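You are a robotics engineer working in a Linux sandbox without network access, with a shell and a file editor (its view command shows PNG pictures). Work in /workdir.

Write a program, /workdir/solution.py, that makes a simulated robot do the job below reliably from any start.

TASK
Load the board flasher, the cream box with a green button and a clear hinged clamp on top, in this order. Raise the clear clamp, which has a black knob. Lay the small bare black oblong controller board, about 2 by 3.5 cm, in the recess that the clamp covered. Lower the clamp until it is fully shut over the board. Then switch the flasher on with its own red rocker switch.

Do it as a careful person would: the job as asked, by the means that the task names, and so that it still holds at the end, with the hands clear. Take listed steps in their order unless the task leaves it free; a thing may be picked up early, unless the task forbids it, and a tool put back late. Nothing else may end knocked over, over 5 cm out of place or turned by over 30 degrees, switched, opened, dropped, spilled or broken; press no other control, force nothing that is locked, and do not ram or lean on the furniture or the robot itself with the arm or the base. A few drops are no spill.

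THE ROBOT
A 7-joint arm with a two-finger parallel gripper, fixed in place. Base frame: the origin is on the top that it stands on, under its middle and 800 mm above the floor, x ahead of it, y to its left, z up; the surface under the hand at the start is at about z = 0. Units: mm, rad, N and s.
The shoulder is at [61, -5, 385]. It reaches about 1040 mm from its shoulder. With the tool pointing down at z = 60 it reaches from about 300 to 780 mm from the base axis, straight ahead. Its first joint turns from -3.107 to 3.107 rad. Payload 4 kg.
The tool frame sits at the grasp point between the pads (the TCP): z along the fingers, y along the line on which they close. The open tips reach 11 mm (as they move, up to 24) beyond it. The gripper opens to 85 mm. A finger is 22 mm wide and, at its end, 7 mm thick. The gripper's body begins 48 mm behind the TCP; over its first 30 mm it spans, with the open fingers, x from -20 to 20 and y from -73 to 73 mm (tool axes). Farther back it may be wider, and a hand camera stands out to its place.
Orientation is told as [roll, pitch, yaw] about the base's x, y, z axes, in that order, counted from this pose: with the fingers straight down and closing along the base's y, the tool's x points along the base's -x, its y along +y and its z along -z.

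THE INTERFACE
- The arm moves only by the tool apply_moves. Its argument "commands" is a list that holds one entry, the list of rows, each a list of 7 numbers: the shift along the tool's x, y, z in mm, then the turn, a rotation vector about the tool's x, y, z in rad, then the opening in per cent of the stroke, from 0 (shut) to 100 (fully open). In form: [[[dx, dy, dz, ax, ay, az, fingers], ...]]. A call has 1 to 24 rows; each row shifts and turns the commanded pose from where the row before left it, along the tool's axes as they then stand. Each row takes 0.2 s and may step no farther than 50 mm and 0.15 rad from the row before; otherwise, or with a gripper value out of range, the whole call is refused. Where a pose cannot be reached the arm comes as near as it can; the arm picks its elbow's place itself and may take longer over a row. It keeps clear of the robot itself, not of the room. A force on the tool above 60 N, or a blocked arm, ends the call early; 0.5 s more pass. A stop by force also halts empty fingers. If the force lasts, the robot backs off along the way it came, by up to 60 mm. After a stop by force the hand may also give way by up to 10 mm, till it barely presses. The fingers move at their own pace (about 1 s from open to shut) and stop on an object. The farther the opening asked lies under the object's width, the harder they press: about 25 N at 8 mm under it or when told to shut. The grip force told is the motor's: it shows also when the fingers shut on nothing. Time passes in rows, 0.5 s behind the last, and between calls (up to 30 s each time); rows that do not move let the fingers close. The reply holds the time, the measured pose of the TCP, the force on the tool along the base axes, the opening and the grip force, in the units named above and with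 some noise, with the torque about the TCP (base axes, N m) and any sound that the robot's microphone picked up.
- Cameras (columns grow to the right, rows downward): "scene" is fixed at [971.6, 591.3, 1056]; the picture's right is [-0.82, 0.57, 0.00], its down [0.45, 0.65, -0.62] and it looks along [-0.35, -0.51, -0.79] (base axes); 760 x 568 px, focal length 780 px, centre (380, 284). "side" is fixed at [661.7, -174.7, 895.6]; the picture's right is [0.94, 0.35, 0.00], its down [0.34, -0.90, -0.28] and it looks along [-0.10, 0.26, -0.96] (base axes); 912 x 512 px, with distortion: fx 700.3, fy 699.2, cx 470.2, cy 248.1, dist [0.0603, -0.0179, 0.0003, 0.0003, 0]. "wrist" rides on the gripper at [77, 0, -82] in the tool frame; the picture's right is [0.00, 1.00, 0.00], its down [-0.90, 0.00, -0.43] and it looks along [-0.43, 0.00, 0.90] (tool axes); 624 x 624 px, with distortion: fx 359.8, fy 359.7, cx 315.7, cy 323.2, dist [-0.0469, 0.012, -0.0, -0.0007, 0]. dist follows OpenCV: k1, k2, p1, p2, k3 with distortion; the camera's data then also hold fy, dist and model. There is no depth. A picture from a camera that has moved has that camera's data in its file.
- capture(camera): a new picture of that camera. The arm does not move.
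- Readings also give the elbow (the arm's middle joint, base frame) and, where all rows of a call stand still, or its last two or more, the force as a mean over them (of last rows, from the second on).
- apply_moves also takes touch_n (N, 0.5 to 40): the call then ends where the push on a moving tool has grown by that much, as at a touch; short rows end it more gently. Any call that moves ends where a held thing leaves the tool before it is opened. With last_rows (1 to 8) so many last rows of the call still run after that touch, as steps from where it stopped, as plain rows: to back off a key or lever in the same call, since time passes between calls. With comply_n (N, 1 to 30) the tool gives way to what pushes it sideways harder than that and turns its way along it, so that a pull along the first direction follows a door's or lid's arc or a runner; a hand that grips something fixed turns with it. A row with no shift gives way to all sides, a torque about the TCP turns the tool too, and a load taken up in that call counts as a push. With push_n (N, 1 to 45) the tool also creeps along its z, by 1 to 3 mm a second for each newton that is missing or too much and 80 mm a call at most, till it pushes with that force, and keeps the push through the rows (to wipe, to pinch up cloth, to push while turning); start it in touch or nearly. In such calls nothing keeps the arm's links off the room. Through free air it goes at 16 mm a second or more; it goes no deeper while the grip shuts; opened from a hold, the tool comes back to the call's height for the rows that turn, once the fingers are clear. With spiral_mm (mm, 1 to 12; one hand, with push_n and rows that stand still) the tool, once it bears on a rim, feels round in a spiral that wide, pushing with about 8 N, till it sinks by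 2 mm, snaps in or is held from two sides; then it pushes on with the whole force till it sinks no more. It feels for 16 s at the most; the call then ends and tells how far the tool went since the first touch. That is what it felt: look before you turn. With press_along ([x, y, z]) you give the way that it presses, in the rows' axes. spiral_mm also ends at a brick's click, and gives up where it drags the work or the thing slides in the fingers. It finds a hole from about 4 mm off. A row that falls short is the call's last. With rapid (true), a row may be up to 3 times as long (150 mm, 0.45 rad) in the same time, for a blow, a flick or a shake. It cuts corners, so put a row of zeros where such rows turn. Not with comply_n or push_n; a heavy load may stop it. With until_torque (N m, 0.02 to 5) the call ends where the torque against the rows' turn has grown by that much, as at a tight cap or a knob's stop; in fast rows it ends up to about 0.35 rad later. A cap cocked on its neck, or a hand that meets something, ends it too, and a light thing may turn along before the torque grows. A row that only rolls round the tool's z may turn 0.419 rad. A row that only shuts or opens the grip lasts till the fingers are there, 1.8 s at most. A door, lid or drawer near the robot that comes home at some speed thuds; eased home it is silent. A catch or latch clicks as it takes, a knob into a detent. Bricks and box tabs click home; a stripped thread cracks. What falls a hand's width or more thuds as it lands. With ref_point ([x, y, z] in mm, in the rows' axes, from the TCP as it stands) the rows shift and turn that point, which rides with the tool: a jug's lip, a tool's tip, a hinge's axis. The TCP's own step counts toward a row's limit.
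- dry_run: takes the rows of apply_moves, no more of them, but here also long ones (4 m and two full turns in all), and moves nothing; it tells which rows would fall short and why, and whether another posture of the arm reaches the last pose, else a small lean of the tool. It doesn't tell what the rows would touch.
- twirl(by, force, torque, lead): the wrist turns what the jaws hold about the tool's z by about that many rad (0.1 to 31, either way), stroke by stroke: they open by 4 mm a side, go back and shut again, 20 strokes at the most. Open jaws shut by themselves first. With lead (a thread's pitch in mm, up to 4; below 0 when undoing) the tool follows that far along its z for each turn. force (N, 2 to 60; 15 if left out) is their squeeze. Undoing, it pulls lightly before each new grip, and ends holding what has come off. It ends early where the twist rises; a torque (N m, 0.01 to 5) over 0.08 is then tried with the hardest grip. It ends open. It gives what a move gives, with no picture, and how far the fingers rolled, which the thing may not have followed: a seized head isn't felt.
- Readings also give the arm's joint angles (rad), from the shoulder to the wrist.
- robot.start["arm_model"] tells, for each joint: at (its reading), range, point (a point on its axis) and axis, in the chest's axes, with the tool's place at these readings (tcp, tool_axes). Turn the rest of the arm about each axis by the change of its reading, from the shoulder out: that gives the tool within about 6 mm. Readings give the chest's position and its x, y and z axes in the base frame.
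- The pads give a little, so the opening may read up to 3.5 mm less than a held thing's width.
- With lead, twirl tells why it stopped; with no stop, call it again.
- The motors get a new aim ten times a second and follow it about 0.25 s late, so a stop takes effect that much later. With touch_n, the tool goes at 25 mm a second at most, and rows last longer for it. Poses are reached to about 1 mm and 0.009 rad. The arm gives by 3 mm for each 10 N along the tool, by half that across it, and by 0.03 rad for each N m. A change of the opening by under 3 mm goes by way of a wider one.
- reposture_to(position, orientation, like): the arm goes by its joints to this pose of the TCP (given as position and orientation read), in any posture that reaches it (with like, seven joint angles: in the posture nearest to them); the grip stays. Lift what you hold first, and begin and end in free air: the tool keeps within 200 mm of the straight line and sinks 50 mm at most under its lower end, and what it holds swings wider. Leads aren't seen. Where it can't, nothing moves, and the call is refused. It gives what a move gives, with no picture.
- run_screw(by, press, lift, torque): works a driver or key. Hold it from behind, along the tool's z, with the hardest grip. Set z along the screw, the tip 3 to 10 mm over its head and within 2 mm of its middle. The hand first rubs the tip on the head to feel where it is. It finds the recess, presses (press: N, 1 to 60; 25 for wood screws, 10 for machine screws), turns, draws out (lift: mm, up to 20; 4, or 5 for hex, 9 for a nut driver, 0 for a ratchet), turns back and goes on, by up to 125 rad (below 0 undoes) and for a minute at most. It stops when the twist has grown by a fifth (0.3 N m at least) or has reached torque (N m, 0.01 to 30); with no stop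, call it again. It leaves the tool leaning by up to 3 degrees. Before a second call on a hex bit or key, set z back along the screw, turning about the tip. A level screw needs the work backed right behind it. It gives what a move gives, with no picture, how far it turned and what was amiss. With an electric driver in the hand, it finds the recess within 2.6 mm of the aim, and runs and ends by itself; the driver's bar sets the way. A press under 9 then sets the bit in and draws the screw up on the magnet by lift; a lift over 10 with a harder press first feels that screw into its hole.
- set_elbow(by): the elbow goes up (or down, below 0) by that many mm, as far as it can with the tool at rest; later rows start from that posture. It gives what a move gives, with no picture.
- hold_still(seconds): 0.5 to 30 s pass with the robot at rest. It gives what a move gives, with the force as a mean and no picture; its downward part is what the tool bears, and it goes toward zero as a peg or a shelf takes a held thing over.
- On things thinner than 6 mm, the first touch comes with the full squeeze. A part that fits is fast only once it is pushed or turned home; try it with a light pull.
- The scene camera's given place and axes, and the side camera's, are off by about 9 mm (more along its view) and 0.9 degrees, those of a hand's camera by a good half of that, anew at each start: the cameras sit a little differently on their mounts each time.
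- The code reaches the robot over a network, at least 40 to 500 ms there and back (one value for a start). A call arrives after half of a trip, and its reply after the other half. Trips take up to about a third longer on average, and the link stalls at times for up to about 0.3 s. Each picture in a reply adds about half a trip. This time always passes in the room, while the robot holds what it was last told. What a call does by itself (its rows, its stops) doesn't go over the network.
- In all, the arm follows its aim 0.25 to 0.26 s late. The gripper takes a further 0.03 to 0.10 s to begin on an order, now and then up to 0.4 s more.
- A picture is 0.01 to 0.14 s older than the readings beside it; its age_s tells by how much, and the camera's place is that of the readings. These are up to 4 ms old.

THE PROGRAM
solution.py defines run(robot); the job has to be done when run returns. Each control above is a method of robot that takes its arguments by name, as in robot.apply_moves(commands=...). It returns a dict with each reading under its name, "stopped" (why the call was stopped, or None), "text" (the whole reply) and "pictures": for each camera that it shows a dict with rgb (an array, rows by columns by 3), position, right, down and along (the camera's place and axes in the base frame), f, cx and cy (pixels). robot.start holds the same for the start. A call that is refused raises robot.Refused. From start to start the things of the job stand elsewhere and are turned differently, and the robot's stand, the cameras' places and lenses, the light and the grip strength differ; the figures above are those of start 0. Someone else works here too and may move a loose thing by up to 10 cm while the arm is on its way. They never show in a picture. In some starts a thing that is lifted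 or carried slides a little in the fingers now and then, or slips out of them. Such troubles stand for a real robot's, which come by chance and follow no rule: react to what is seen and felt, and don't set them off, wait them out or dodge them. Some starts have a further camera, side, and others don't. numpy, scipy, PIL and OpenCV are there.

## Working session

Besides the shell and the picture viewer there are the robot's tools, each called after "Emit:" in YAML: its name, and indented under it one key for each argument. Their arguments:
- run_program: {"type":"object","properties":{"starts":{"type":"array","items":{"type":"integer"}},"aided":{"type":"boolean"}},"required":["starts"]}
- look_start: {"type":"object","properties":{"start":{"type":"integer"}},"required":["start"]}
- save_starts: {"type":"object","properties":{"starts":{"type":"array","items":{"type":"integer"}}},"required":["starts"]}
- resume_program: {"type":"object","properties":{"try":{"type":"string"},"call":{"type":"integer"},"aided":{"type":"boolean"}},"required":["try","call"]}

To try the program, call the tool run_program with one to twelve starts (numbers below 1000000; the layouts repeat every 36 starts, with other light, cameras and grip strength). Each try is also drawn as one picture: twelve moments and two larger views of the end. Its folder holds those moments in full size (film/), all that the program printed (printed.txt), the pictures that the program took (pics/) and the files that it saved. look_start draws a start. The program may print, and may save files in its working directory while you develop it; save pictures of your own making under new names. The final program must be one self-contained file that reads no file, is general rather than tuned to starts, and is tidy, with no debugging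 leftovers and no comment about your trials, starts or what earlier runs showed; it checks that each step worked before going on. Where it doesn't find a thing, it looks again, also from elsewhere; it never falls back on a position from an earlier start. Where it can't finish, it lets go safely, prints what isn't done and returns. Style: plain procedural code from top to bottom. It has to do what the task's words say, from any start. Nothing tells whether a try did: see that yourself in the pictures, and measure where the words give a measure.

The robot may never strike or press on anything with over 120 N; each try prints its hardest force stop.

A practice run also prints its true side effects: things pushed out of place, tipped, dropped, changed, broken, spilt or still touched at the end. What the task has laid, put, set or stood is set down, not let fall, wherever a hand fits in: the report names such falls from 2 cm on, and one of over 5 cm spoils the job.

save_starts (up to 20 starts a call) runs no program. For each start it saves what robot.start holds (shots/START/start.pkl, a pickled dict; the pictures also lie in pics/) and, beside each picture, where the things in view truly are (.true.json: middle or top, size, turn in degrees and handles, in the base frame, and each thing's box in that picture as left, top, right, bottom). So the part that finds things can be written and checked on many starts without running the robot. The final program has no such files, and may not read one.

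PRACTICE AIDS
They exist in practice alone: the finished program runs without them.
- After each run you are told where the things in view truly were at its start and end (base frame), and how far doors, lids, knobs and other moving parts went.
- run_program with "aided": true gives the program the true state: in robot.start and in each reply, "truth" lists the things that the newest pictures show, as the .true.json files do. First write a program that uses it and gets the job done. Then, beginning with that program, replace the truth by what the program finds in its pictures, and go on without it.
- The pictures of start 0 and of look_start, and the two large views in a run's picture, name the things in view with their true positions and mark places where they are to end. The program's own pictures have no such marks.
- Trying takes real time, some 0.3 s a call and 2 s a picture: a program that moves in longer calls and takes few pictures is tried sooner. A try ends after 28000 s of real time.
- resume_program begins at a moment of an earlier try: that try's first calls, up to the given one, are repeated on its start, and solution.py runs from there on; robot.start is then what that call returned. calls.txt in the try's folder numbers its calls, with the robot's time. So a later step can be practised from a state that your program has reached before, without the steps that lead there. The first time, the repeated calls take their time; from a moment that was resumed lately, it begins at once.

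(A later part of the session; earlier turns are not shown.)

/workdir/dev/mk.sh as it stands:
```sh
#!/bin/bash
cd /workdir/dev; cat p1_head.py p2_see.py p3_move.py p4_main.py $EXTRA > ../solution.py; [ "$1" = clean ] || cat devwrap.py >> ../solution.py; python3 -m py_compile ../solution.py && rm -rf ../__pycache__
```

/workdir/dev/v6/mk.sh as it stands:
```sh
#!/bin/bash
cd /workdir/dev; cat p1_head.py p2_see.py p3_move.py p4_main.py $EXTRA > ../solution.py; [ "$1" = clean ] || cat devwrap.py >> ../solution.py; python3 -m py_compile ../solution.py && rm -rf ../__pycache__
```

```bash
cd /workdir/dev && cat p3_move.py
```

```text
# ---------------------------------------------------------------- moving

def begin(robot):
    model = robot.start["arm_model"]
    joints = np.array(model["point"], float)
    state.update(robot=robot, reply=robot.start, mount=np.zeros(6), camera_shift=np.zeros(3), opening=STROKE,
                 flasher=None, clamp=0.0, board=None, home=None, held=None, tried=[], bumps=0, must_fold=True)
    state["command"] = tool_pose()
    state["shoulder"] = np.array(robot.start["chest position"]) + joints[1]
    state["wrist_to_tcp"] = np.linalg.norm(joints[5] - model["tcp"])
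    state["span"] = np.linalg.norm(joints[3] - joints[1]) + np.linalg.norm(joints[5] - joints[3]) - 9


def tool_pose():
    reply = state["reply"]
    return np.array(reply["position"], float), Rotation.from_euler("xyz", reply["orientation"]).as_matrix() @ DOWN


def grip_width():
    return state["reply"]["grip_width"]


def shifted(pose, shift):
    return pose[0] + shift, pose[1]


def placed(point, axes, tool_point):
    """The tool pose with these axes that brings a point of the tool to the given one."""
    return point - axes @ tool_point, axes


def in_reach(pose):
    return np.linalg.norm(pose[0] - state["wrist_to_tcp"] * pose[1][:, 2] - state["shoulder"]) < state["span"]


def azimuth(point):
    return heading(point - state["shoulder"])


def twist_of(pose):
    """How far the wrist is wound in this pose: 0 with the camera on the side away from the robot."""
    return wrap(yaw_and_lean(pose[1])[0] - np.pi - azimuth(pose[0]))


def move(poses, opening=None, step=40.0, rest=1, **options):
    """Go through these tool poses in straight lines. Gives why the move was stopped, or None."""
    if opening is not None:
        state["opening"] = opening
    fingers = float(np.clip(100 * state["opening"] / STROKE, 0, 100))
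    position, axes = state["command"]
    rows = []
    for goal, goal_axes in poses:
        spin = turn_vector(axes.T @ goal_axes)
        count = int(max(1, np.ceil(np.linalg.norm(goal - position) / step), np.ceil(np.linalg.norm(spin) / 0.13)))
        for _ in range(count):
            rows.append([*map(float, (goal - position) @ axes / count), *map(float, spin / count), fingers])
            axes = axes @ turn(spin / count)
        position = goal
    rows += [[0.0] * 6 + [fingers]] * rest
    for first in range(0, len(rows), 24):
        state["reply"] = state["robot"].apply_moves(commands=[rows[first:first + 24]], **options)
        stopped = state["reply"]["stopped"] or ("out of reach" in state["reply"]["text"] and "the arm fell short")
        if stopped:
            if "blocked" in stopped or "passed its limit" in stopped:
                state.update(bumps=state["bumps"] + 1, must_fold=True)
            state["command"] = tool_pose()
            return stopped
    state["command"] = position, axes
    return None


def glide(poses, opening=None, step=40.0, **options):
    """A move that is expected to meet nothing."""
    stopped = move(poses, opening, step, **options)
    if stopped:
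        raise Setback(stopped)


def sneak(pose):
    """A slow move among things, which ends at once if it meets one."""
    glide([pose], step=8.0, rest=2, touch_n=8)


def feel(shift, newtons):
    """Creep along this shift until the tool is pushed back. Tells whether it was."""
    return bool(move([shifted(state["command"], shift)], step=1.5, rest=0, touch_n=newtons))


def rise(height):
    glide([shifted(state["command"], height * EZ)], step=20.0)


def set_fingers(opening):
    move([], opening, rest=3)


def leaning(yaw, lean):
    """Tool axes for a yaw (0: camera towards -x) and a lean given as a level rotation vector."""
    return turn(lean) @ turn(yaw * EZ) @ DOWN


def yaw_and_lean(axes):
    pivot = np.cross(-EZ, axes[:, 2])
    lean = pivot * np.arcsin(np.linalg.norm(pivot)) / max(np.linalg.norm(pivot), 1e-9)
    return heading((turn(-lean) @ axes @ DOWN)[:, 0]), lean


def outward_lean(point, angle):
    return angle * turn(azimuth(point) * EZ) @ -EY


def hand_pose(frame, point, tool_point, pitch, roll):
    """The tool pose that brings a point of the tool to a point of the frame.

    The fingers close along the frame's X, with the camera on its -Y side. Pitch leans the hand to +Y, roll to +X.
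    """
    axes = frame[1] @ turn(roll * EY) @ turn(-pitch * EX) @ leaning(np.pi / 2, np.zeros(3))
    return placed(to_base(frame, point), axes, tool_point)


def choose_lean(plan, pitches, wanted, roll_weight=3.0, rolls=np.arange(-0.6, 0.61, 0.02)):
    """The (pitch, roll) nearest the wanted pitch for which the planned pose is in reach."""
    for pitch, roll in sorted(itertools.product(pitches, rolls),
                              key=lambda lean: np.hypot(lean[0] - wanted, roll_weight * lean[1])):
        if in_reach(plan(pitch, roll)):
            return pitch, roll
    raise Setback("the place is out of reach")


@functools.cache
def hand_outline(opening):
    """Points on the fingers, their links, the gripper's body and the camera, in the tool frame."""
    half = opening / 2
    depths, xs, ys = np.transpose([(-110, 42, 42), (-85, 32, 52 + 0.4 * half), (-65, 20, 64 + 0.2 * half),
                                   (-28, 15, half + 30), (0, 11, half + 9), (TIP, 11, half + 8)])
    spread = np.linspace(-1, 1, 9)
    hand = [grid(np.interp(z, depths, xs) * spread, np.interp(z, depths, ys) * spread, z)
            for z in np.linspace(-110, TIP, 18)]
    camera = [CAMERA_IN_TOOL + grid(24 * spread, 26 * spread, z) for z in (-10, 0, 10)]
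    return np.reshape(hand + camera, (-1, 3))


def clear_of_flasher(pose, opening):
    """Whether the hand keeps off the case, the rocker, the green button and the clamp in this pose."""
    def inside(points, boxes):
        return any(np.any(np.all((low < points) & (points < high), axis=1)) for low, high in boxes)

    hand = to_local(state["flasher"], to_base(pose, hand_outline(round(opening))))
    return not inside(hand, BODY_BOXES) and not inside(to_local((HINGE, turn(-state["clamp"] * EX)), hand), CLAMP_BOXES)


def fits(pose, opening):
    return in_reach(pose) and clear_of_flasher(pose, opening)


def route(start, goal, low):
    """The corners of the way between two points. A low way to or from the recess keeps round the raised clamp."""
    if low:
        near, far = sorted(to_local(state["flasher"], [start, goal])[:, :2], key=np.linalg.norm)
        if np.linalg.norm(near) < 60 < np.linalg.norm(far) and far[1] > 0:
            return np.array([start, to_base(state["flasher"], [np.sign(far[0]) * 110, -10, 0]), goal])
    return np.array([start, goal])


def clear_height():
    """How high the hand passes over everything. It keeps no higher than needed, as a lamp hangs over the bench."""
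    return 175.0 if state["clamp"] > 0.05 else 130.0


def least_height(point, low):
    """How high the hand has to cross at that point: over everything, or just over the bench and the flasher's case."""
    if low:
        return np.interp(np.linalg.norm(to_local(state["flasher"], point)[:2] - CASE_MIDDLE[:2]), [140, 200], [100, 62])
    return clear_height()


def crossing(goal, low):
    """Poses from above the hand to above the goal, turning the way the wrist allows and leaning as the reach needs."""
    start, start_axes = state["command"]
    start_lean, goal_lean = yaw_and_lean(start_axes)[1], yaw_and_lean(goal[1])[1]
    joints = state["reply"]["joint angles"]
    wound = joints[6] + joints[4] * np.cos(joints[5])
    start_twist, goal_twist = wound + wrap(twist_of(state["command"]) - wound), twist_of(goal)
    corners = route(start, goal[0], low)
    along = np.r_[0, np.cumsum(np.linalg.norm(np.diff(corners[:, :2], axis=0), axis=1) + 1e-6)]
    count = int(max(1, np.ceil(abs(goal_twist - start_twist) / 0.115), np.ceil(along[-1] / 35)))
    poses = []
    for share in np.linspace(0, 1, count + 1):
        position = np.array([np.interp(share * along[-1], along, values) for values in corners.T])
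        position[2] = max(position[2], least_height(position, low))
        yaw = np.pi + azimuth(position) + start_twist + share * (goal_twist - start_twist)
        lean = start_lean + share * (goal_lean - start_lean)
        for extra in np.arange(0, 0.6, 0.02):
            pose = position, leaning(yaw, lean + outward_lean(position, extra))
            if in_reach(pose):
                break
        poses.append(pose)
    return poses


def folded(bearing, twist):
    """The tool pose with the arm drawn in close to its base."""
    place = state["shoulder"] * [1, 1, 0] + turn(bearing * EZ) @ [290, 0, 190]
    return place, leaning(np.pi + bearing + twist, outward_lean(place, 0.1))


def fold_arm(bearing):
    """Draw the arm in gently. If it meets something, it goes back and draws in farther from that bearing."""
    start = shifted(state["command"], max(0.0, clear_height() - state["command"][0][2]) * EZ)
    for aside in (0.0, np.copysign(0.45, azimuth(start[0]) - bearing)):
        beside = compose((state["shoulder"], turn(aside * EZ)), shifted(start, -state["shoulder"]))
        glide([start], step=8.0)
        if not move([beside, folded(azimuth(beside[0]), twist_of(start))], step=8.0, touch_n=5):
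            return
    raise Setback("the arm cannot be drawn in")


def swing_round(goal):
    """Turn the arm to face the goal while it is folded, so that it passes the lamp and takes its plain posture."""
    bearing, twist = float(azimuth(goal[0])), float(twist_of(goal))
    fold_arm(bearing)
    position, axes = folded(bearing, twist)
    with contextlib.suppress(state["robot"].Refused):
        state["reply"] = state["robot"].reposture_to(
            position=position.tolist(), orientation=Rotation.from_matrix(axes @ DOWN).as_euler("xyz").tolist(),
            like=[bearing, 0.3, 0, 2.4, 0, 0.3, twist])
    state.update(command=tool_pose(), must_fold=False)


def travel(goal, opening=None, low=False):
    """Rise, cross to above the goal and go down to it. The low way is taken only if it keeps off the flasher."""
    if state["must_fold"] and not state["held"]:
        swing_round(goal)
    width = grip_width() if opening is None else opening
    low = low and all(clear_of_flasher(pose, width) for pose in crossing(goal, low))
    glide(crossing(goal, low) + [goal], opening, rest=2)
    line_up(TIP * EZ, 1.1)


def line_up(point, tolerance):
    """The arm settles a little off each aim, so aim anew until this point of the tool is where it was sent."""
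    goal = state["command"]
    for attempt in range(30):
        now = tool_pose()
        miss = to_base(now, point) - to_base(goal, point)
        spin = turn_vector(now[1] @ goal[1].T)
        across = abs(miss @ goal[1][:, 1]) + abs(spin[2]) * BOARD_LENGTH / 2
        if max(across, 0.5 * np.linalg.norm(miss)) < tolerance + 0.01 * attempt:
            return
        state["command"] = placed(to_base(goal, point) + 0.65 * miss, turn(0.5 * spin) @ goal[1], point)
        glide([goal], rest=2)


def capture(camera="wrist"):
    picture = state["robot"].capture(camera=camera)["pictures"][camera]
    return make_view(picture, tool_pose() if camera == "wrist" else None, grip_width())


def look_at(target, distance, twist=0.0, lean=CAMERA_TILT):
    """A wrist picture of the target. At twist 0 the camera rides on the side away from the robot."""
    sight = np.array([-np.sin(CAMERA_TILT), 0, np.cos(CAMERA_TILT)])
    for angle in np.arange(lean, 1.0, 0.02):
        axes = leaning(np.pi + azimuth(target) + twist, outward_lean(target, angle))
        pose = placed(target, axes, CAMERA_IN_TOOL + distance * sight)
        if in_reach(pose):
            break
    travel(pose, None if state["held"] else STROKE)
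    return capture()
```

```bash
cd /workdir/dev && cat p4_main.py
```

```text
# ---------------------------------------------------------------- finding things

def bench_views():
    """Pictures of the bench, each with the place it is of: by the fixed cameras, then by the wrist's from all over."""
    cameras = [camera for camera in state["robot"].start["pictures"] if camera != "wrist"]
    views = [capture(camera) for camera in cameras]
    middle = on_level(views[0], views[0]["centre"], 0)[0] if state["flasher"] is None else state["flasher"][0]
    spots = [state["shoulder"] * [1, 1, 0] + reach * turn((azimuth(middle) + bearing) * EZ) @ EX
             for reach, bearing in ((480, 0), (480, 0.5), (720, 0.35), (720, 0), (720, -0.35), (480, -0.5))]
    for view in views:
        yield view, spots[0], 400
    for spot in spots:
        yield look_at(spot, 340, 0, 0.3), spot, 240


def locate_flasher(views, guess):
    """The flasher's exact pose in these wrist views, or None if they don't show it well."""
    for score, pose in itertools.chain([(1.0, guess)], map(spot_flasher, views)):
        if score > 0.4:
            pose, share = fit_flasher(views, (np.r_[pose[0][:2], guess[0][2]], pose[1]), case_walls(), (6, 3, 1.5))
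            if share > 0.55:
                return pose
    return None


def locate_recess(views):
    """Sharpen the flasher's pose on the frame round the recess."""
    pose, share = fit_flasher(views, state["flasher"], nest_walls(), (1.5, 1))
    if share > 0.3:
        state["flasher"] = pose


def inspect_flasher(guess, stances):
    """Look at the flasher from several sides and note its pose and the clamp's angle. Tells whether it was there."""
    views = [look_at(to_base(guess, [10, -5, TOP_Z]), *stance) for stance in stances]
    if not state["mount"].any() and not calibrate_mount(views):
        return False
    flasher = locate_flasher(views, guess)
    if flasher is not None:
        state["flasher"], state["clamp"] = flasher, clamp_angle(views, flasher)[0]
    return flasher is not None


def find_flasher():
    stances = [(270, 1.2, 0.15), (300, 0, 0.44), (270, -1.2, 0.15)]
    if state["flasher"] is not None and inspect_flasher(state["flasher"], stances):
        return
    if not state["mount"].any():
        stances = [(220, 1.3, 0.15), (300, 0, 0.44), (220, 0, 0.75), (190, 0, 0.44), (220, -1.3, 0.15)]
    for view, _, _ in bench_views():
        score, guess = spot_flasher(view)
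        if score > 0.4 and inspect_flasher(guess, stances):
            return
    raise Setback("the flasher was not found")


def approach(plan, opening=None, low=False):
    """Go to the planned pose by the flasher, until a picture from there shows the flasher where it was."""
    for attempt in range(3):
        travel(plan(), opening, low and attempt == 0)
        view = capture()
        seen, share = fit_flasher([view], state["flasher"], case_walls(), (5, 2.5, 1.5))
        shift, spin = compose(inverse(state["flasher"]), seen)
        if share > 0.45 and np.linalg.norm(shift) < 2.5 and abs(heading(spin[:, 0])) < 0.04:
            return view
        find_flasher()
    raise Setback("the flasher could not be made out from near")


def board_near(view, point, radius, levels, least_likeness=0.65):
    """The board's pose if this wrist view shows it near the point and on one of the levels, else None."""
    score, pose = max((spot_boards(view, z, point, radius, 1)[0] for z in levels), key=lambda found: found[0])
    if score > 0.6:
        pose, likeness = fit_board([view], pose, (4, 0.2))
        if likeness > least_likeness:
            return pose
    return None


def over_case(point):
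    return bool(np.all(np.abs(to_local(state["flasher"], point) - CASE_MIDDLE)[:2] < [60, 65]))


def find_board():
    """Look for the board where it last was, then all over the bench. Gives its level pose and whether it is face up."""
    def places():
        if state["board"] is not None:
            yield state["board"]
        for view, spot, radius in bench_views():
            yield from (pose[0] for score, pose in spot_boards(view, 7.0, spot, radius, 3) if score > 0.66)

    for place in places():
        for lean, least_likeness in ((0.2, 0.78), (0.7, 0.65)):
            view = look_at(place, 290, 0, lean)
            board = board_near(view, place, 140, (7.0, 27.0, SEAT[2]), least_likeness)
            if board is not None:
                pixel = project(view, board[0])
                lowest = SEAT[2] if over_case(on_level(view, pixel, SEAT[2])[0]) else BOARD_THICKNESS
                state["board"] = on_level(view, pixel, max(board[0][2], lowest))[0]
                level = levelled((state["board"], board[1]))
                state["home"] = state["home"] or level
                return level, shows_socket(view, board)
    raise Setback("the board was not found")


# ---------------------------------------------------------------- the clamp

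def knob_path(first, last):
    """Tool poses that carry the pinched knob from one angle of the clamp to another.

    They run a little under the knob's arc where the clamp stands upright, so that the loose flasher stays put.
    """
    def plan(angle, pinch):
        return functools.partial(hand_pose, state["flasher"], knob_point(angle) - 1.2 * np.sin(angle) * EZ, pinch)

    pitches = np.arange(-0.7, 0.5, 0.02)
    roll = max((choose_lean(plan(angle, TIP * EZ), pitches, 0, 2.0)[1] for angle in (first, last)), key=abs)
    open_pitch = choose_lean(plan(max(first, last), TIP * EZ), pitches, 0, rolls=[roll])[0]
    pinch = np.array([np.clip(2.5 - 10 * open_pitch, 2.5, 5.5), 0, TIP - 4.5])
    poses = []
    for angle in np.linspace(first, last, 2 + int(abs(last - first) / 0.085)):
        pitch = choose_lean(plan(angle, pinch), np.arange(-0.7, 0.5, 0.005), 0, rolls=[roll])[0]
        if angle - pitch < 2.12 or not poses:
            poses.append(plan(angle, pinch)(pitch, roll))
    return poses


def swing_clamp(angle):
    """Pinch the knob, lead the clamp along its arc to that angle, let go and look at the result."""
    approach(lambda: shifted(knob_path(state["clamp"], angle)[0], 30 * EZ), 30)
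    path = knob_path(state["clamp"], angle)
    state["clamp"] = max(state["clamp"], angle)
    sneak(path[0])
    set_fingers(0)
    if abs(grip_width() - 2 * KNOB_RADIUS) < 3.5:
        stopped = move(path[1:])
        if angle == 0 and not stopped:
            feel(-4 * EZ, 4)
    set_fingers(28)
    rise(35)
    find_flasher()


def clamp_is_up():
    """The more the hand has to lean to the hinge over the recess, the farther the clamp must be open."""
    return state["clamp"] > np.clip(1.52 + 0.8 * seat_pitch(), 1.3, 1.7)


def raise_clamp(attempt):
    find_flasher()
    if not clamp_is_up():
        swing_clamp(CLAMP_OPEN)
    if not clamp_is_up():
        raise Setback("the clamp is not up")


def lower_clamp(attempt):
    """Shut the clamp. If it keeps standing off, the board is in its way and is laid anew."""
    if attempt % 3 == 2:
        raise_clamp(0)
        seat_board(0)
    elif attempt:
        find_flasher()
    swing_clamp(0)
    if state["clamp"] > np.radians(0.7):
        raise Setback("the clamp is not shut")


# ---------------------------------------------------------------- the board

def low_corner(pitch):
    """The middle of the fingertips' lowest edge, in the tool frame."""
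    return np.array([-FINGER_HALF_WIDTH if pitch > 0 else FINGER_HALF_WIDTH, 0, TIP])


def grip_pose(board, hold, pitch, roll):
    """The tool pose with the fingertips on both sides of that hold, level with the board's face."""
    frame = turned((to_base(board, hold.along * EY), board[1]), hold.yaw)
    return hand_pose(frame, (3.75 if pitch > 0 else -3.75) * EY, low_corner(pitch), pitch, roll)


def seat_pitch():
    """How the hand has to lean to the board in order to reach the recess with it."""
    entering = compose(state["flasher"], (SEAT + 5 * EZ, turn(ENTRY_TILT * EX)))
    return choose_lean(functools.partial(grip_pose, entering, SOCKET), PITCHES + ENTRY_TILT, -0.07)[0]


def board_in_hand(view, gripped):
    """The held board's pose in the tool frame, starting from how it was gripped."""
    if abs(grip_width() - SOCKET.width) > 2.5:
        raise Setback("the fingers do not hold the board's socket")
    board, likeness = fit_board([view], compose(view["tool"], gripped), (0.05, 0.015))
    if likeness < 0.5:
        raise Setback("the board sits askew in the fingers")
    return compose(inverse(view["tool"]), board)


def take(board, face_up, grip, width):
    """Look at the board from close by, feel down to it, pinch it with a light downward push and lift it.

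    The grip is the tool's pose in the board's frame. Gives the pose in which the board lay.
    """
    travel(shifted(compose(board, grip), 35 * EZ), width + 5, low=True)
    view = capture()
    seen, likeness = fit_board([view], board_near(view, board[0], 50, [board[0][2]]) or board, (4, 0.2))
    if likeness < 0.65 or np.linalg.norm(seen[0] - board[0]) > 12 or seen[1][2, 2] < np.cos(0.6):
        raise Setback("the board is no longer where it was")
    tilted = face_up and seen[1][2, 2] < np.cos(0.06) and in_reach(compose(seen, grip))
    board = seen if tilted else levelled(seen)
    sneak(shifted(compose(board, grip), 11 * EZ))
    line_up(TIP * EZ, 0.7)
    if feel(-18 * EZ, 3):
        for opening in (width + 5, 0):
            move([], opening, rest=3, push_n=4, press_along=(-EZ @ state["command"][1]).tolist())
        state["command"] = tool_pose()
    else:
        set_fingers(0)
    state["held"] = compose(inverse(tool_pose()), board)
    rise(25)
    if grip_width() < 4:
        raise Setback("the board is not in the fingers")
    state["tried"].clear()
    return board


def release(gap):
    set_fingers(grip_width() + gap)
    state["held"], state["board"] = None, to_base(tool_pose(), TIP * EZ)
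    glide([shifted(state["command"], 8 * EZ), shifted(state["command"], 40 * EZ)], step=16.0)


def set_down(pose):
    """Carry the board to that pose of the tool and let go once it bears on something."""
    travel(shifted(pose, 12 * EZ), low=True)
    feel(-24 * EZ, 3)
    release(10)


def pick_board(board, lean):
    """Take the board by its socket. Gives its pose in the tool frame."""
    take(board, True, grip_pose(ORIGIN, SOCKET, *lean), SOCKET.width)
    lying = state["held"]
    gap = to_local(lying, low_corner(lean[0]))[2] - 0.45
    gripped = (lying[0] + gap * lying[1][:, 2]) * [1, 0, 1], lying[1]
    board_in_hand(capture(), gripped)
    return gripped


def entry_pose(held, gap):
    """The tool pose that holds the board that far over the rim, its free end low and a little short of its place.

    Also gives how far the hand can go down from there with the fingers off the rim and the board off the floor.
    """
    signs = np.array(list(itertools.product((-1, 1), (-1, 1), (1,))))
    tips = signs * [FINGER_HALF_WIDTH, SOCKET.width / 2 + FINGER_THICKNESS + 2, TIP]
    corners = to_base(held, signs * [BOARD_WIDTH / 2, BOARD_LENGTH / 2, -BOARD_THICKNESS])

    def plan(pitch, roll):
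        axes = hand_pose(ORIGIN, np.zeros(3), np.zeros(3), pitch, roll)[1]
        axes = turn((np.pi / 2 - heading(axes @ held[1][:, 1])) * EZ) @ axes
        depth = -((np.vstack([tips, corners]) - held[0]) @ axes.T)[:, 2].min()
        return compose(state["flasher"], placed(np.array([0, 1.2, RIM_Z + gap + depth]), axes, held[0]))

    level_pitch = np.arctan2(held[1][0, 2], -held[1][2, 2])
    pose = plan(*choose_lean(plan, np.arange(-0.7, 0.34, 0.01), level_pitch - ENTRY_TILT, 0.8))
    hand = compose(inverse(state["flasher"]), pose)
    lowest_tip, lowest_corner = to_base(hand, tips)[:, 2].min(), to_base(hand, corners)[:, 2].min()
    return pose, min(lowest_tip - RIM_Z - 1.0, lowest_corner - TOP_Z - 0.3)


def lay_board(gripped):
    """Carry the board to the recess, dip its free end in, slide it home and let go."""
    view = approach(lambda: entry_pose(gripped, 25)[0], low=True)
    locate_recess([view])
    sneak(entry_pose(board_in_hand(view, gripped), 6)[0])
    view = capture()
    locate_recess([view])
    held = board_in_hand(view, gripped)
    pose, depth = entry_pose(held, 1.0)
    sneak(pose)
    line_up(held[0], 0.2)
    feel((pose[0][2] - depth - tool_pose()[0][2]) * EZ, 3)
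    move([shifted(state["command"], -2.7 * state["flasher"][1][:, 1])], step=0.8)
    release(5)


def board_on_flasher():
    """The board's pose in the flasher's frame, from two views over the recess."""
    position, axes = state["command"]
    sideways = state["flasher"][1][:, 0]
    views = [capture()]
    glide([(position + 60 * np.sign(sideways @ (state["shoulder"] - position)) * sideways, axes)])
    views.append(capture())
    glide([(position, axes)])
    locate_recess(views)
    board = board_near(views[0], to_base(state["flasher"], SEAT), 45, [SEAT[2] + 1])
    if board is None:
        raise Setback("the board is not at the recess")
    return compose(inverse(state["flasher"]), fit_board(views, board, (4, 0.4))[0])


def is_seated(board):
    """A board with its socket, an end or a side on the rim is tilted; one that lies across the rim is high."""
    (x, y, z), (side_tilt, end_tilt, _) = board[0], board[1][:, 2]
    return (np.hypot(x, y) < 1.5 and z < SEAT[2] + 2 and board[1][1, 1] > 0.99
            and abs(side_tilt) < 0.07 and -0.022 < end_tilt < 0.04)


def spare_grips(board, holds):
    """For each hold, the least leaning grip that fits where the board lies, with its width."""
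    leans = sorted(itertools.product(np.arange(-0.57, 0.6, 0.06), np.arange(-0.12, 0.13, 0.06)),
                   key=lambda lean: np.hypot(lean[0] - 0.1, 4 * lean[1]))
    found = []
    for hold in holds:
        for lean in leans:
            pose = grip_pose(board, hold, *lean)
            if all(fits(shifted(pose, height * EZ), hold.width + 5) for height in (0, 20, 40)):
                found.append((grip_pose(ORIGIN, hold, *lean), hold.width))
                break
    return found


def clear_spot(board):
    """A frame on a bare patch between the flasher and where the board first lay; its Y points to the robot."""
    middle = to_base(state["flasher"], CASE_MIDDLE)
    bearing = heading(state["home"][0] - middle)
    spots = [middle + turn((bearing + aside) * EZ) @ [distance, 0, 0]
             for distance in range(155, 250, 10) for aside in np.arange(-0.42, 0.43, 0.06)]
    view = look_at(np.mean(spots, axis=0), 320, 0, 0.2)
    spot = min(spots, key=lambda spot: roughness(view, spot, board))
    return spot, turn((azimuth(spot) + np.pi / 2) * EZ)


def shift_board(board, face_up, grip, width, next_grip):
    """Move the board to a bare patch, turned so that the next grip will fit there."""
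    def suits(pose):
        return fits(pose, width + 12) and in_reach(shifted(pose, 60 * EZ)) and abs(twist_of(pose)) < 2.75

    spot = clear_spot(board)
    places = [turned(spot, yaw) for yaw in sorted(np.arange(-3, 3.1, 0.2), key=abs)]
    place = max(places, key=lambda place: (suits(compose(place, grip)), suits(compose(place, next_grip))))
    take(board, face_up, grip, width)
    set_down(compose(place, grip))


def turn_over(grip):
    """Take the board with a slanting hand, roll the hand half round and stand the board so that it tips on its back."""
    state["must_fold"] = True
    board, face_up = find_board()
    toward_robot = -np.cos(heading(board[1][:, 1]) - azimuth(board[0]))
    if not face_up and toward_robot > 0.8 and fits(compose(board, grip), BOARD_WIDTH + 5):
        board = take(board, face_up, grip, BOARD_WIDTH)
        set_down(hand_pose(turned(board, np.pi), [0, 10, 26], low_corner(1.0), -0.72, 0))


def put_right(board, face_up, grip, width):
    """Bring a board that is hard to take into the open, and face up."""
    if face_up:
        shift_board(board, face_up, grip, width, grip_pose(ORIGIN, SOCKET, seat_pitch(), 0))
    else:
        slanting = hand_pose(ORIGIN, 11 * EY, low_corner(1.0), 1.0, 0)
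        shift_board(board, face_up, grip, width, slanting)
        turn_over(slanting)


def seat_board(attempt):
    """Lay the board in the recess, having taken it at the lean that the hand will need there.

    A board that lies face down or in a tight place, or that keeps being missed, is put right first.
    """
    if attempt:
        raise_clamp(attempt)
    board, face_up = find_board()
    if face_up and np.linalg.norm(to_local(state["flasher"], board[0])[:2]) < 5:
        held = inverse(grip_pose(ORIGIN, SOCKET, seat_pitch(), 0))
        travel(entry_pose(held, 38)[0], 14)
        if is_seated(board_on_flasher()):
            return
    misses = sum(np.linalg.norm(place - board[0]) < 8 for place in state["tried"])
    state["tried"].append(board[0])
    lean = choose_lean(functools.partial(grip_pose, board, SOCKET), PITCHES + ENTRY_TILT, seat_pitch())
    overhangs = over_case(board[0]) and not over_case(to_base(board, 15 * EY))
    by_socket = face_up and not overhangs
    plain_tries = 2 if by_socket and clear_of_flasher(grip_pose(board, SOCKET, *lean), SOCKET.width + 5) else 0
    if misses >= plain_tries:
        grips = spare_grips(board, SOCKET_HOLDS + EDGE_HOLDS if by_socket else EDGE_HOLDS)
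        if grips:
            put_right(board, face_up, *grips[(misses - plain_tries) % len(grips)])
            raise Setback("the board had to be put right first")
    if not face_up:
        raise Setback("the board lies face down where the fingers cannot get at it")
    lay_board(pick_board(board, lean))
    if not is_seated(board_on_flasher()):
        raise Setback("the board does not lie flat in the recess")


# ---------------------------------------------------------------- the rocker

def switch_on(attempt):
    """Press the rocker's upper half in with the edge of the shut fingertips, until the display lights."""
    def plan(pitch, roll):
        spot = ROCKER_TOP + [0, -7, max(0.0, 20 * pitch - 4)]
        return hand_pose(state["flasher"], spot, np.array([-FINGER_HALF_WIDTH, 0, TIP]), pitch, roll)

    def ready():
        return plan(*choose_lean(plan, PITCHES, -0.1, 0.8))

    if attempt:
        find_flasher()
    view = approach(lambda: shifted(ready(), 60 * EZ), STROKE)
    if not display_is_lit(view, state["flasher"]):
        set_fingers(0)
        glide([shifted(ready(), 25 * EZ)], step=20.0)
        sneak(ready())
        feel((12.5 + min(attempt, 4)) * state["flasher"][1][:, 1], 8)
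        glide([ready(), shifted(ready(), 60 * EZ)], step=20.0)
        set_fingers(STROKE)
        if not display_is_lit(capture(), state["flasher"]):
            raise Setback("the display is dark")


# ---------------------------------------------------------------- the job

def let_go():
    """Put the board back where it first lay if it is held, open the fingers and lift the hand clear."""
    if state["held"] and grip_width() > 4:
        with contextlib.suppress(Setback):
            set_down(compose(state["home"], inverse(state["held"])))
    if state["held"]:
        state["held"], state["board"] = None, np.r_[tool_pose()[0][:2], 7.0]
    set_fingers(max(state["opening"], grip_width() + 5))
    move([shifted(state["command"], max(0.0, clear_height() - state["command"][0][2]) * EZ)], step=20.0)
    joints = state["reply"]["joint angles"]
    if abs(joints[4]) > 1.3 or joints[5] < 0.2:
        state["must_fold"] = True


def persist(step):
    """Try a step until it has worked, starting anew with an empty hand, unless the arm keeps bumping into things."""
    for attempt in range(40):
        try:
            step(attempt)
            return True
        except (Setback, state["robot"].Refused) as setback:
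            print("Setback:", setback)
            let_go()
        if state["bumps"] > 5:
            break
    return False


def run(robot):
    begin(robot)
    steps = [("raising the clamp", raise_clamp), ("laying the board in the recess", seat_board),
             ("shutting the clamp", lower_clamp), ("switching the flasher on", switch_on)]
    for index, (_, step) in enumerate(steps):
        if not persist(step):
            print("Not done:", ", ".join(name for name, _ in steps[index:]))
            return
    let_go()
    print("The board is clamped in the flasher and the flasher is on.")
```

```bash
cd /workdir/dev && cat p2_see.py; cat devwrap.py; cat sm.sh; cat x7.py
```

```text
# ---------------------------------------------------------------- seeing the flasher

def spot_flasher(view):
    """Rough pose of the cream top around a green button as (score, pose); the score is 0 if none shows."""
    red, green, blue = np.moveaxis(cv2.GaussianBlur(view["rgb"], (0, 0), 0.8).astype(float), 2, 0)
    greenish = (green > 1.22 * red + 5) & (green > 1.08 * blue + 5)
    count, _, stats, middles = cv2.connectedComponentsWithStats(greenish.astype(np.uint8))
    points = grid(np.arange(-56, 97, 8), np.arange(-86, 77, 8), TOP_Z).reshape(-1, 3)
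    outside = np.max(np.abs(points[:, :2] - CASE_MIDDLE[:2]) - [60, 65], axis=1)
    under_clamp = (np.abs(points[:, 0]) < 26) & (np.abs(points[:, 1] - 5) < 50)
    on_top = (outside < -2) & ~under_clamp & (np.linalg.norm(points - BUTTON, axis=1) > 15)
    ring = np.array([17 * turn(a * EZ) @ EX for a in np.arange(0, 6.28, 0.4)]) - [0, 0, 5]
    best = 0.0, None
    for blob in range(1, count):
        button = on_level(view, middles[blob], BUTTON[2])[0]
        area = stats[blob, cv2.CC_STAT_AREA] * pixel_size(view, button) ** 2
        cream = np.median(sample(view["white"], project(view, button + ring)))
        if not 90 < area < 1100 or cream < 1.25 * np.median(view["white"]):
            continue
        for yaw in np.radians(np.arange(0, 360, 3)):
            pose = button - turn(yaw * EZ) @ BUTTON, turn(yaw * EZ)
            pixels = project(view, to_base(pose, points))
            seen = in_picture(view, pixels)
            if np.mean(seen[on_top]) < 0.4 or not np.any(seen & (outside > 2)):
                continue
            bright = np.clip((sample(view["white"], pixels) / cream - 0.6) / 0.25, 0, 1)
            score = bright[seen & on_top].mean() - bright[seen & (outside > 2)].mean()
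            if score > best[0]:
                best = score, pose
    return best


def walls(x0, x1, y0, y1, top, foot, inset, darker, facing=1):
    """Points along the four walls of an upright block (or, with facing -1, of a hollow).

    A row holds x, y, the way the wall faces (x, y), the heights of its top and its foot, and
    +1 or -1 as the picture gets darker or brighter that way. A foot of nan gives no contrast.
    """
    rows = []
    for x in np.arange(x0 + inset, x1 - inset + 0.1, (x1 - x0 - 2 * inset) / 11):
        rows += [(x, y0, 0, -facing), (x, y1, 0, facing)]
    for y in np.arange(y0 + inset, y1 - inset + 0.1, (y1 - y0 - 2 * inset) / 11):
        rows += [(x0, y, -facing, 0), (x1, y, facing, 0)]
    return np.array([row + (top, foot, darker) for row in rows])


def case_walls():
    case = walls(-39.1, 79.05, -68.85, 59.15, TOP_Z - 0.7, np.nan, 8, 1)
    case[case[:, 3] == -1, 5] = TOP_Z - 1.5
    return np.vstack([case, walls(45.4, 64.9, -28.7, -11.1, BUTTON[2] - 0.5, TOP_Z, 3, -1)])


def nest_walls():
    frame = walls(-17.45, 17.45, -24.95, 25.0, RIM_Z, TOP_Z, 2, -1)
    frame[(frame[:, 3] == 1) & (np.abs(frame[:, 0]) < 9.5), 1] += 0.5
    return np.vstack([frame, walls(-9.5, 9.5, -17.1, 17.7, RIM_Z, TOP_Z, 2, -1, facing=-1)])


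def find_edges(view, pose, model, reach):
    """Look across each wall's outline for the step in whiteness; gives model points, pixels and directions."""
    facing = np.c_[model[:, 2:4], np.zeros(len(model))]
    points = model[:, [0, 1, 4]]
    shows = np.sum((to_local(pose, camera_pose(view)[0]) - points) * facing, axis=1) > 0
    points[shows, 2] = model[shows, 5]
    usable = np.isfinite(points[:, 2])
    points, facing, darker = points[usable], facing[usable], model[usable, 6]
    pixels = project(view, to_base(pose, points))
    along = project(view, to_base(pose, points + np.cross(EZ, facing))) - pixels
    along /= np.linalg.norm(along, axis=1, keepdims=True)
    across = along[:, ::-1] * [1, -1]
    across *= np.sign(np.sum(across * (project(view, to_base(pose, points + facing)) - pixels), axis=1))[:, None]
    span = reach / pixel_size(view, pose[0] + TOP_Z * EZ) + 1.5
    steps = np.arange(-span, span, 0.1)
    line = pixels[:, None] + across[:, None] * steps[:, None]
    profile = np.mean([sample(view["white"], line + along[:, None] * k) for k in (-1.5, -0.5, 0.5, 1.5)], axis=0)
    slope = -darker[:, None] * gaussian_filter(profile, (0, 6), order=(0, 1), mode="nearest") * 10
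    peak = slope.argmax(axis=1)
    shown = in_picture(view, pixels) & ~behind_fingers(view, to_base(pose, points))
    good = shown & (slope.max(axis=1) > 8) & (peak > 5) & (peak < len(steps) - 6)
    return points[good], (pixels + across * steps[peak, None])[good], across[good], max(24, shown.sum())


def fit_flasher(views, pose, model, reaches):
    """Refine the flasher's pose on its edges. Gives the pose and the share of the edges that agree."""
    height_weight = 0.3 if len(views) > 2 else 100.0

    def posed(x):
        return x[:3], turn(x[3] * EZ)

    def misses(x):
        gaps = [np.sum((project(view, to_base(posed(x), points)) - pixels) * across, axis=1)
                for view, (points, pixels, across, _) in zip(views, edges)]
        return np.concatenate(gaps + [(x[:3] - pose[0]) * [0.02, 0.02, height_weight]])

    x = np.r_[pose[0], heading(pose[1][:, 0])]
    for reach in reaches:
        edges = [find_edges(view, posed(x), model, reach) for view in views]
        x = least_squares(misses, x, loss="cauchy", f_scale=0.4 * reach, x_scale=[1, 1, 1, 0.02]).x
    return posed(x), np.sum(np.abs(misses(x)[:-3]) < 1.2) / sum(edge[3] for edge in edges)


def clamp_angle(views, flasher):
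    """The clamp's angle: where on its arc the knob shows as a dark disc in all views."""
    angles = np.radians(np.arange(-3, 109, 0.5))
    knobs = to_base(flasher, [knob_point(angle) for angle in angles])
    circle = np.array([[np.cos(a), np.sin(a), 0] for a in np.arange(0, 6.28, 0.26)])
    scores = np.zeros(len(angles))
    for view in views:
        shade = np.log(view["grey"] + 15)
        rim = circle @ camera_pose(view)[1].T
        inner, outer = (np.mean([sample(shade, project(view, knobs[:, None] + r * rim)) for r in radii], axis=(0, 2))
                        for radii in ((2, 4, 5, 6), (7.5, 8.5, 9.5)))
        scores += (outer - inner) / len(views)
    return angles[scores.argmax()], scores.max()


def display_is_lit(view, flasher):
    """The display on the front shows bright green letters once the flasher is on."""
    points = DISPLAY + grid(np.arange(-26, 26, 0.4), np.arange(-9, 9, 0.4), 0)[..., [0, 2, 1]]
    pixels = project(view, to_base(flasher, points))
    red, green, blue = (sample(layer.astype(float), pixels) for layer in np.moveaxis(view["rgb"], 2, 0))
    return np.mean((green > 90) & (green > 1.15 * red + 12) & (green > 1.05 * blue + 5)) > 0.03


# ---------------------------------------------------------------- seeing the board

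@functools.cache
def board_layers(blur):
    """Maps of the white print and of the gold pads on the board's face, at ten cells a mm."""
    x, y = np.meshgrid(np.arange(-14, 14.01, 0.1), np.arange(-22, 22.01, 0.1))
    white = np.zeros(x.shape)
    for half_width, y0, y1, shade in ((3.0, 1.3, 6.3, 1.0), (2.9, -6.5, 0.8, 0.8),
                                      (5.0, -9.3, -6.7, 0.85), (4.25, -11.9, -9.3, 0.8)):
        white[(np.abs(x) < half_width) & (y > y0) & (y <= y1)] = shade
    white[np.hypot(x, y - 3.8) < 1.1] = 0
    gold = np.zeros(x.shape)
    pads = [(side * 3, row) for side in (-1, 1) for row in range(12)] + [(column, 0) for column in range(-2, 3)]
    for column, row in pads:
        distance = np.hypot(x - 2.54 * column, y + 14.9 - 2.54 * row)
        gold[distance < 0.95] = np.where(distance[distance < 0.95] < 0.45, 0.3, 1)
    return gaussian_filter(white, 10 * blur), gaussian_filter(gold, 10 * blur)


def board_print(points, blur):
    """How much white print and how much gold pad the board's face shows at these points."""
    return [sample(layer, 10 * (points[..., :2] + [14, 22])) for layer in board_layers(round(blur, 1))]


def off_socket(points):
    """The USB socket is left out: it stands above the face and its shine changes."""
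    return (np.abs(points[..., 0]) > 6.0) | (points[..., 1] < 7.0)


def spot_boards(view, z, middle, radius, count):
    """The most board-like places on a level near a point, best first, as (score, pose)."""
    size = pixel_size(view, np.r_[middle[:2], z])
    step = np.clip(size, 0.8, 1.2)
    offsets = np.arange(-radius, radius, step)
    places = grid(middle[0] + offsets, middle[1] + offsets, z)
    pixels = project(view, places).astype(np.float32)
    shade = np.sqrt(view["rgb"].max(axis=2).astype(np.float32))
    shade = cv2.GaussianBlur(shade, (0, 0), 0.5 * step / size)
    flat = cv2.remap(shade, pixels[..., 0], pixels[..., 1], cv2.INTER_LINEAR, borderMode=cv2.BORDER_REPLICATE)
    half = int(21.6 / step)
    patch = grid(np.arange(-half, half + 1) * step, np.arange(-half, half + 1) * step, 0)
    yaws = np.radians(np.arange(0, 360, 7.5))
    local = np.array([patch @ turn(yaw * EZ) for yaw in yaws])
    white, gold = board_print(local, 0.8)
    outside = np.max(np.abs(local[..., :2]) - [BOARD_WIDTH / 2, BOARD_LENGTH / 2], axis=-1)
    looks = (np.sqrt(white + 0.35 * gold + 0.6 * np.clip(outside / 1.6 + 0.5, 0, 1) + 0.05)).astype(np.float32)
    masks = ((outside < 2) & off_socket(local)).astype(np.float32)
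    scores = np.array([cv2.matchTemplate(flat, look, cv2.TM_CCOEFF_NORMED, mask=mask)
                       for look, mask in zip(looks, masks)])
    scores[~np.isfinite(scores) | (scores > 1)] = 0
    best = scores.max(axis=0) * in_picture(view, pixels)[half:-half, half:-half]
    found = []
    for _ in range(count):
        row, column = np.unravel_index(best.argmax(), best.shape)
        yaw = yaws[scores[:, row, column].argmax()]
        found.append((best[row, column], (places[row + half, column + half], turn(yaw * EZ))))
        cv2.circle(best, (int(column), int(row)), half, 0, -1)
    return found


def fit_board(views, pose, slack):
    """Refine the board's pose on its print and pads. Gives the pose and how alike they look (0 to 1).

    The slack tells how far (mm) its height and how far (rad) its tilt may be off the given pose.
    """
    def posed(x):
        return compose(pose, (x[:3], turn(x[3:])))

    def prepared(blur):
        spacing = max(0.4, blur)
        face = grid(np.arange(-8.4, 8.5, spacing), np.arange(-16, 14.5, spacing), 0).reshape(-1, 3)
        layers = []
        for view in views:
            points = face[off_socket(face) & ~behind_fingers(view, to_base(pose, face))]
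            size = pixel_size(view, pose[0])
            white, gold = board_print(points, np.hypot(blur, 0.75 * size))
            lights = np.exp(-((points[:, 1:2] - [-16, -8, 0, 8]) / 8) ** 2)
            basis = np.linalg.qr(np.c_[white[:, None] * lights, gold[:, None] * lights[:, ::3], lights])[0]
            layers.append((view, points, gaussian_filter(view["grey"], blur / size), basis))
        return layers

    def unexplained(x, layers):
        parts = []
        for view, points, image, basis in layers:
            seen = sample(image, project(view, to_base(posed(x), points)))
            seen = (seen - seen.mean() + 1e-3) / (seen.std() + 1e-3)
            parts.append(seen - basis @ (basis.T @ seen))
        return np.concatenate(parts)

    def misses(x, layers):
        return np.r_[unexplained(x, layers), x[2] / slack[0], x[3:5] / slack[1]]

    coarse, fine = prepared(0.7), prepared(0.0)
    guesses = [np.array([x, y, 0, 0, 0, yaw]) for x in np.arange(-2, 2.1) for y in np.arange(-4, 4.1)
               for yaw in (-0.06, 0, 0.06)]
    best = min(guesses, key=lambda x: np.sum(unexplained(x, coarse) ** 2))
    for layers in (coarse, fine):
        best += least_squares(lambda x: misses(best + x, layers), np.zeros(6), max_nfev=20,
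                              x_scale=[1, 1, 1, 0.05, 0.05, 0.05]).x
    return posed(best), 1 - np.mean(unexplained(best, fine) ** 2)


def shows_socket(view, board):
    """Face up, the board shows its grey socket; face down it is black there."""
    def shade(xs, ys, z):
        return np.median(sample(view["grey"], project(view, to_base(board, grid(xs, ys, z)))))

    socket = shade(np.arange(-3, 3.1, 0.5), np.arange(11, 16.1, 0.5), 3)
    black = shade([-5.5, -5, -4.5, 4.5, 5, 5.5], np.arange(-5, 1, 0.5), 0)
    white = shade(np.arange(-3, 3.1, 0.5), np.arange(-11, -7, 0.5), 0)
    return socket - black > 0.12 * (white - black)


def roughness(view, spot, board):
    """How much strong edges show round that spot; the board's own do not count."""
    if "edges" not in view:
        shade = np.log(view["rgb"].astype(float) + 20)
        slopes = [gaussian_filter(shade, (2, 2, 0), order=order) for order in ((1, 0, 0), (0, 1, 0))]
        view["edges"] = np.sum(np.square(slopes), axis=(0, 3))
    square = grid(np.arange(-36, 37, 2), np.arange(-36, 37, 2), 0).reshape(-1, 3)
    points = spot + square[np.linalg.norm(square, axis=1) < 37]
    points = points[np.any(np.abs(to_local(board, points)[:, :2]) > [15, 23], axis=1)]
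    pixels = project(view, points)
    unseen = behind_fingers(view, points) | ~in_picture(view, pixels)
    return np.mean(np.where(unseen, 0.1, sample(view["edges"], pixels)) ** 2)


import pickle as _pk, time as _tm
np.set_printoptions(precision=2,suppress=True,linewidth=160)
def show(po): return 'None' if po is None else f"{np.round(po[0],2)} rpy {np.round(Rotation.from_matrix(po[1]).as_euler('xyz',degrees=True),1)}"
_out=open('log.txt','w')
def _p(*a): print(*a,file=_out,flush=True)
_snap={}
class _Spy:
    def __init__(s,r): s.r=r;s.start=r.start;s.Refused=r.Refused;s.n=0;s.log=[]
    def __getattr__(s,k):
        def f(**a):
            r=getattr(s.r,k)(**a);s.n+=1
            s.log.append((s.n,k,a,{x:y for x,y in r.items() if x!='pictures'}));_snap[s.n]={x:y for x,y in state.items() if x not in('robot','reply')}
            if 'position' in r:
                extra=[l for l in r['text'].split('\n') if l.split(':')[0] not in ('t','position','orientation','contact_force','grip_width','gripper_force','joint angles','elbow','chest position','chest axes','ft_torque','mean force','mean torque',"joints allow a turn about the tool's z of") and l!=r['stopped']]
                _p(f"   #{s.n} t{r['t']} {r['position']} {r['orientation']} F{r.get('mean force',r['contact_force'])} w{r['grip_width']} q{np.round(r['joint angles'],2)}",r['stopped'] or '',*extra)
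            elif 'truth' in r:
                _p(f'   #{s.n} {k}',*[(t['name'].split()[-1],*[t[x] for x in ('now','top','yaw','tilt') if x in t],*([t['centre'],t['foot_top_z']] if t['name']=='controller board' else [])) for t in r['truth'] if t['name'] in('flasher clamp','controller board','flasher switch','flasher nest')])
            else: _p(f'   #{s.n} {k}',r['text'][:300].replace('\n',' | '))
            return r
        return f
def _fmt(x):
    if isinstance(x,tuple) and len(x)==2 and getattr(x[1],'shape',0)==(3,3): return show(x)
    if isinstance(x,(tuple,list)): return '('+' '.join(map(_fmt,x))+')'
    if isinstance(x,(float,np.floating)): return f'{x:.3f}'
    return str(x)
def _wrap(name,enter=False):
    f=globals().get(name)
    if f is None: return
    def g(*a,**k):
        if enter: _p('>>',name)
        try: r=f(*a,**k)
        except Setback as e:
            _p('!!',name,e);raise
        if not enter and r is not None: _p(' =',name,_fmt(r))
        if name=='line_up' and a[1]<0.5: _p(' = lined up',show(compose(inverse(state['command']),tool_pose())))
        return r
    globals()[name]=g
for _n in 'spot_flasher fit_flasher clamp_angle spot_boards fit_board calibrate_mount seat_pitch board_in_hand board_on_flasher is_seated line_up display_is_lit shows_socket'.split(): _wrap(_n)
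for _n in 'find_flasher find_board swing_clamp pick_board lay_board switch_on let_go raise_clamp lower_clamp shift_board nudge_board turn_over seat_board'.split(): _wrap(_n,True)
_run=run
def run(robot):
    spy=_Spy(robot)
    try:_run(spy)
    finally:
        _p('mount',state.get('mount'),'cpu',_tm.process_time());_pk.dump((spy.log,state.get('mount')),open('log.pkl','wb'));_pk.dump(_snap,open('snap.pkl','wb'))
#!/bin/bash
# summary of runs: sm.sh 013
for d in /workdir/runs/$1_*; do echo "== $(basename $d)"; grep -h "^!! \(raise\|seat\|lower\|switch\)\|board_on_flasher\|is_seated\|display_is\|left the tool;.*measured one$" $d/log.txt | grep -v "^!! \(lay\|pick\)" | sed 's/ q\[[^]]*\]//; s/; the commanded.*//; s/  */ /g' | cut -c1-150; grep -h "capture.*'board'" $d/log.txt | tail -1 | sed 's/  */ /g'; done


class _Dropped(Exception): pass
def lay_board(gripped):
    goal = entry_pose(gripped, 25)[0]
    poses = crossing(goal, True)
    _p("GRIP low ok", all(clear_of_flasher(p, 40) for p in poses))
    near = [i for i in range(len(poses) - 1) if np.linalg.norm(to_local(state["flasher"], poses[i][0])[:2] - CASE_MIDDLE[:2]) < 105]
    i = _rng.choice(near) if near else 0
    glide(poses[:i + 1], rest=0)
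    move([poses[i + 1]], 13)
    _p("GRIP dropped at", to_local(state["flasher"], poses[i][0]))
    raise _Dropped
def run(robot):
    global _rng
    begin(robot); _rng = np.random.default_rng(int(robot.start["position"][0] * 10))
    persist(raise_clamp)
    for k in range(5):
        try:
            for attempt in range(12):
                try: seat_board(attempt)
                except Setback: let_go()
            _p("GRIP gave up"); return
        except _Dropped:
            state["held"], state["board"] = None, np.r_[tool_pose()[0][:2], 7.0]; let_go()
```

```bash
cd /workdir/dev && ./mk.sh
```

```text
(no output)
```

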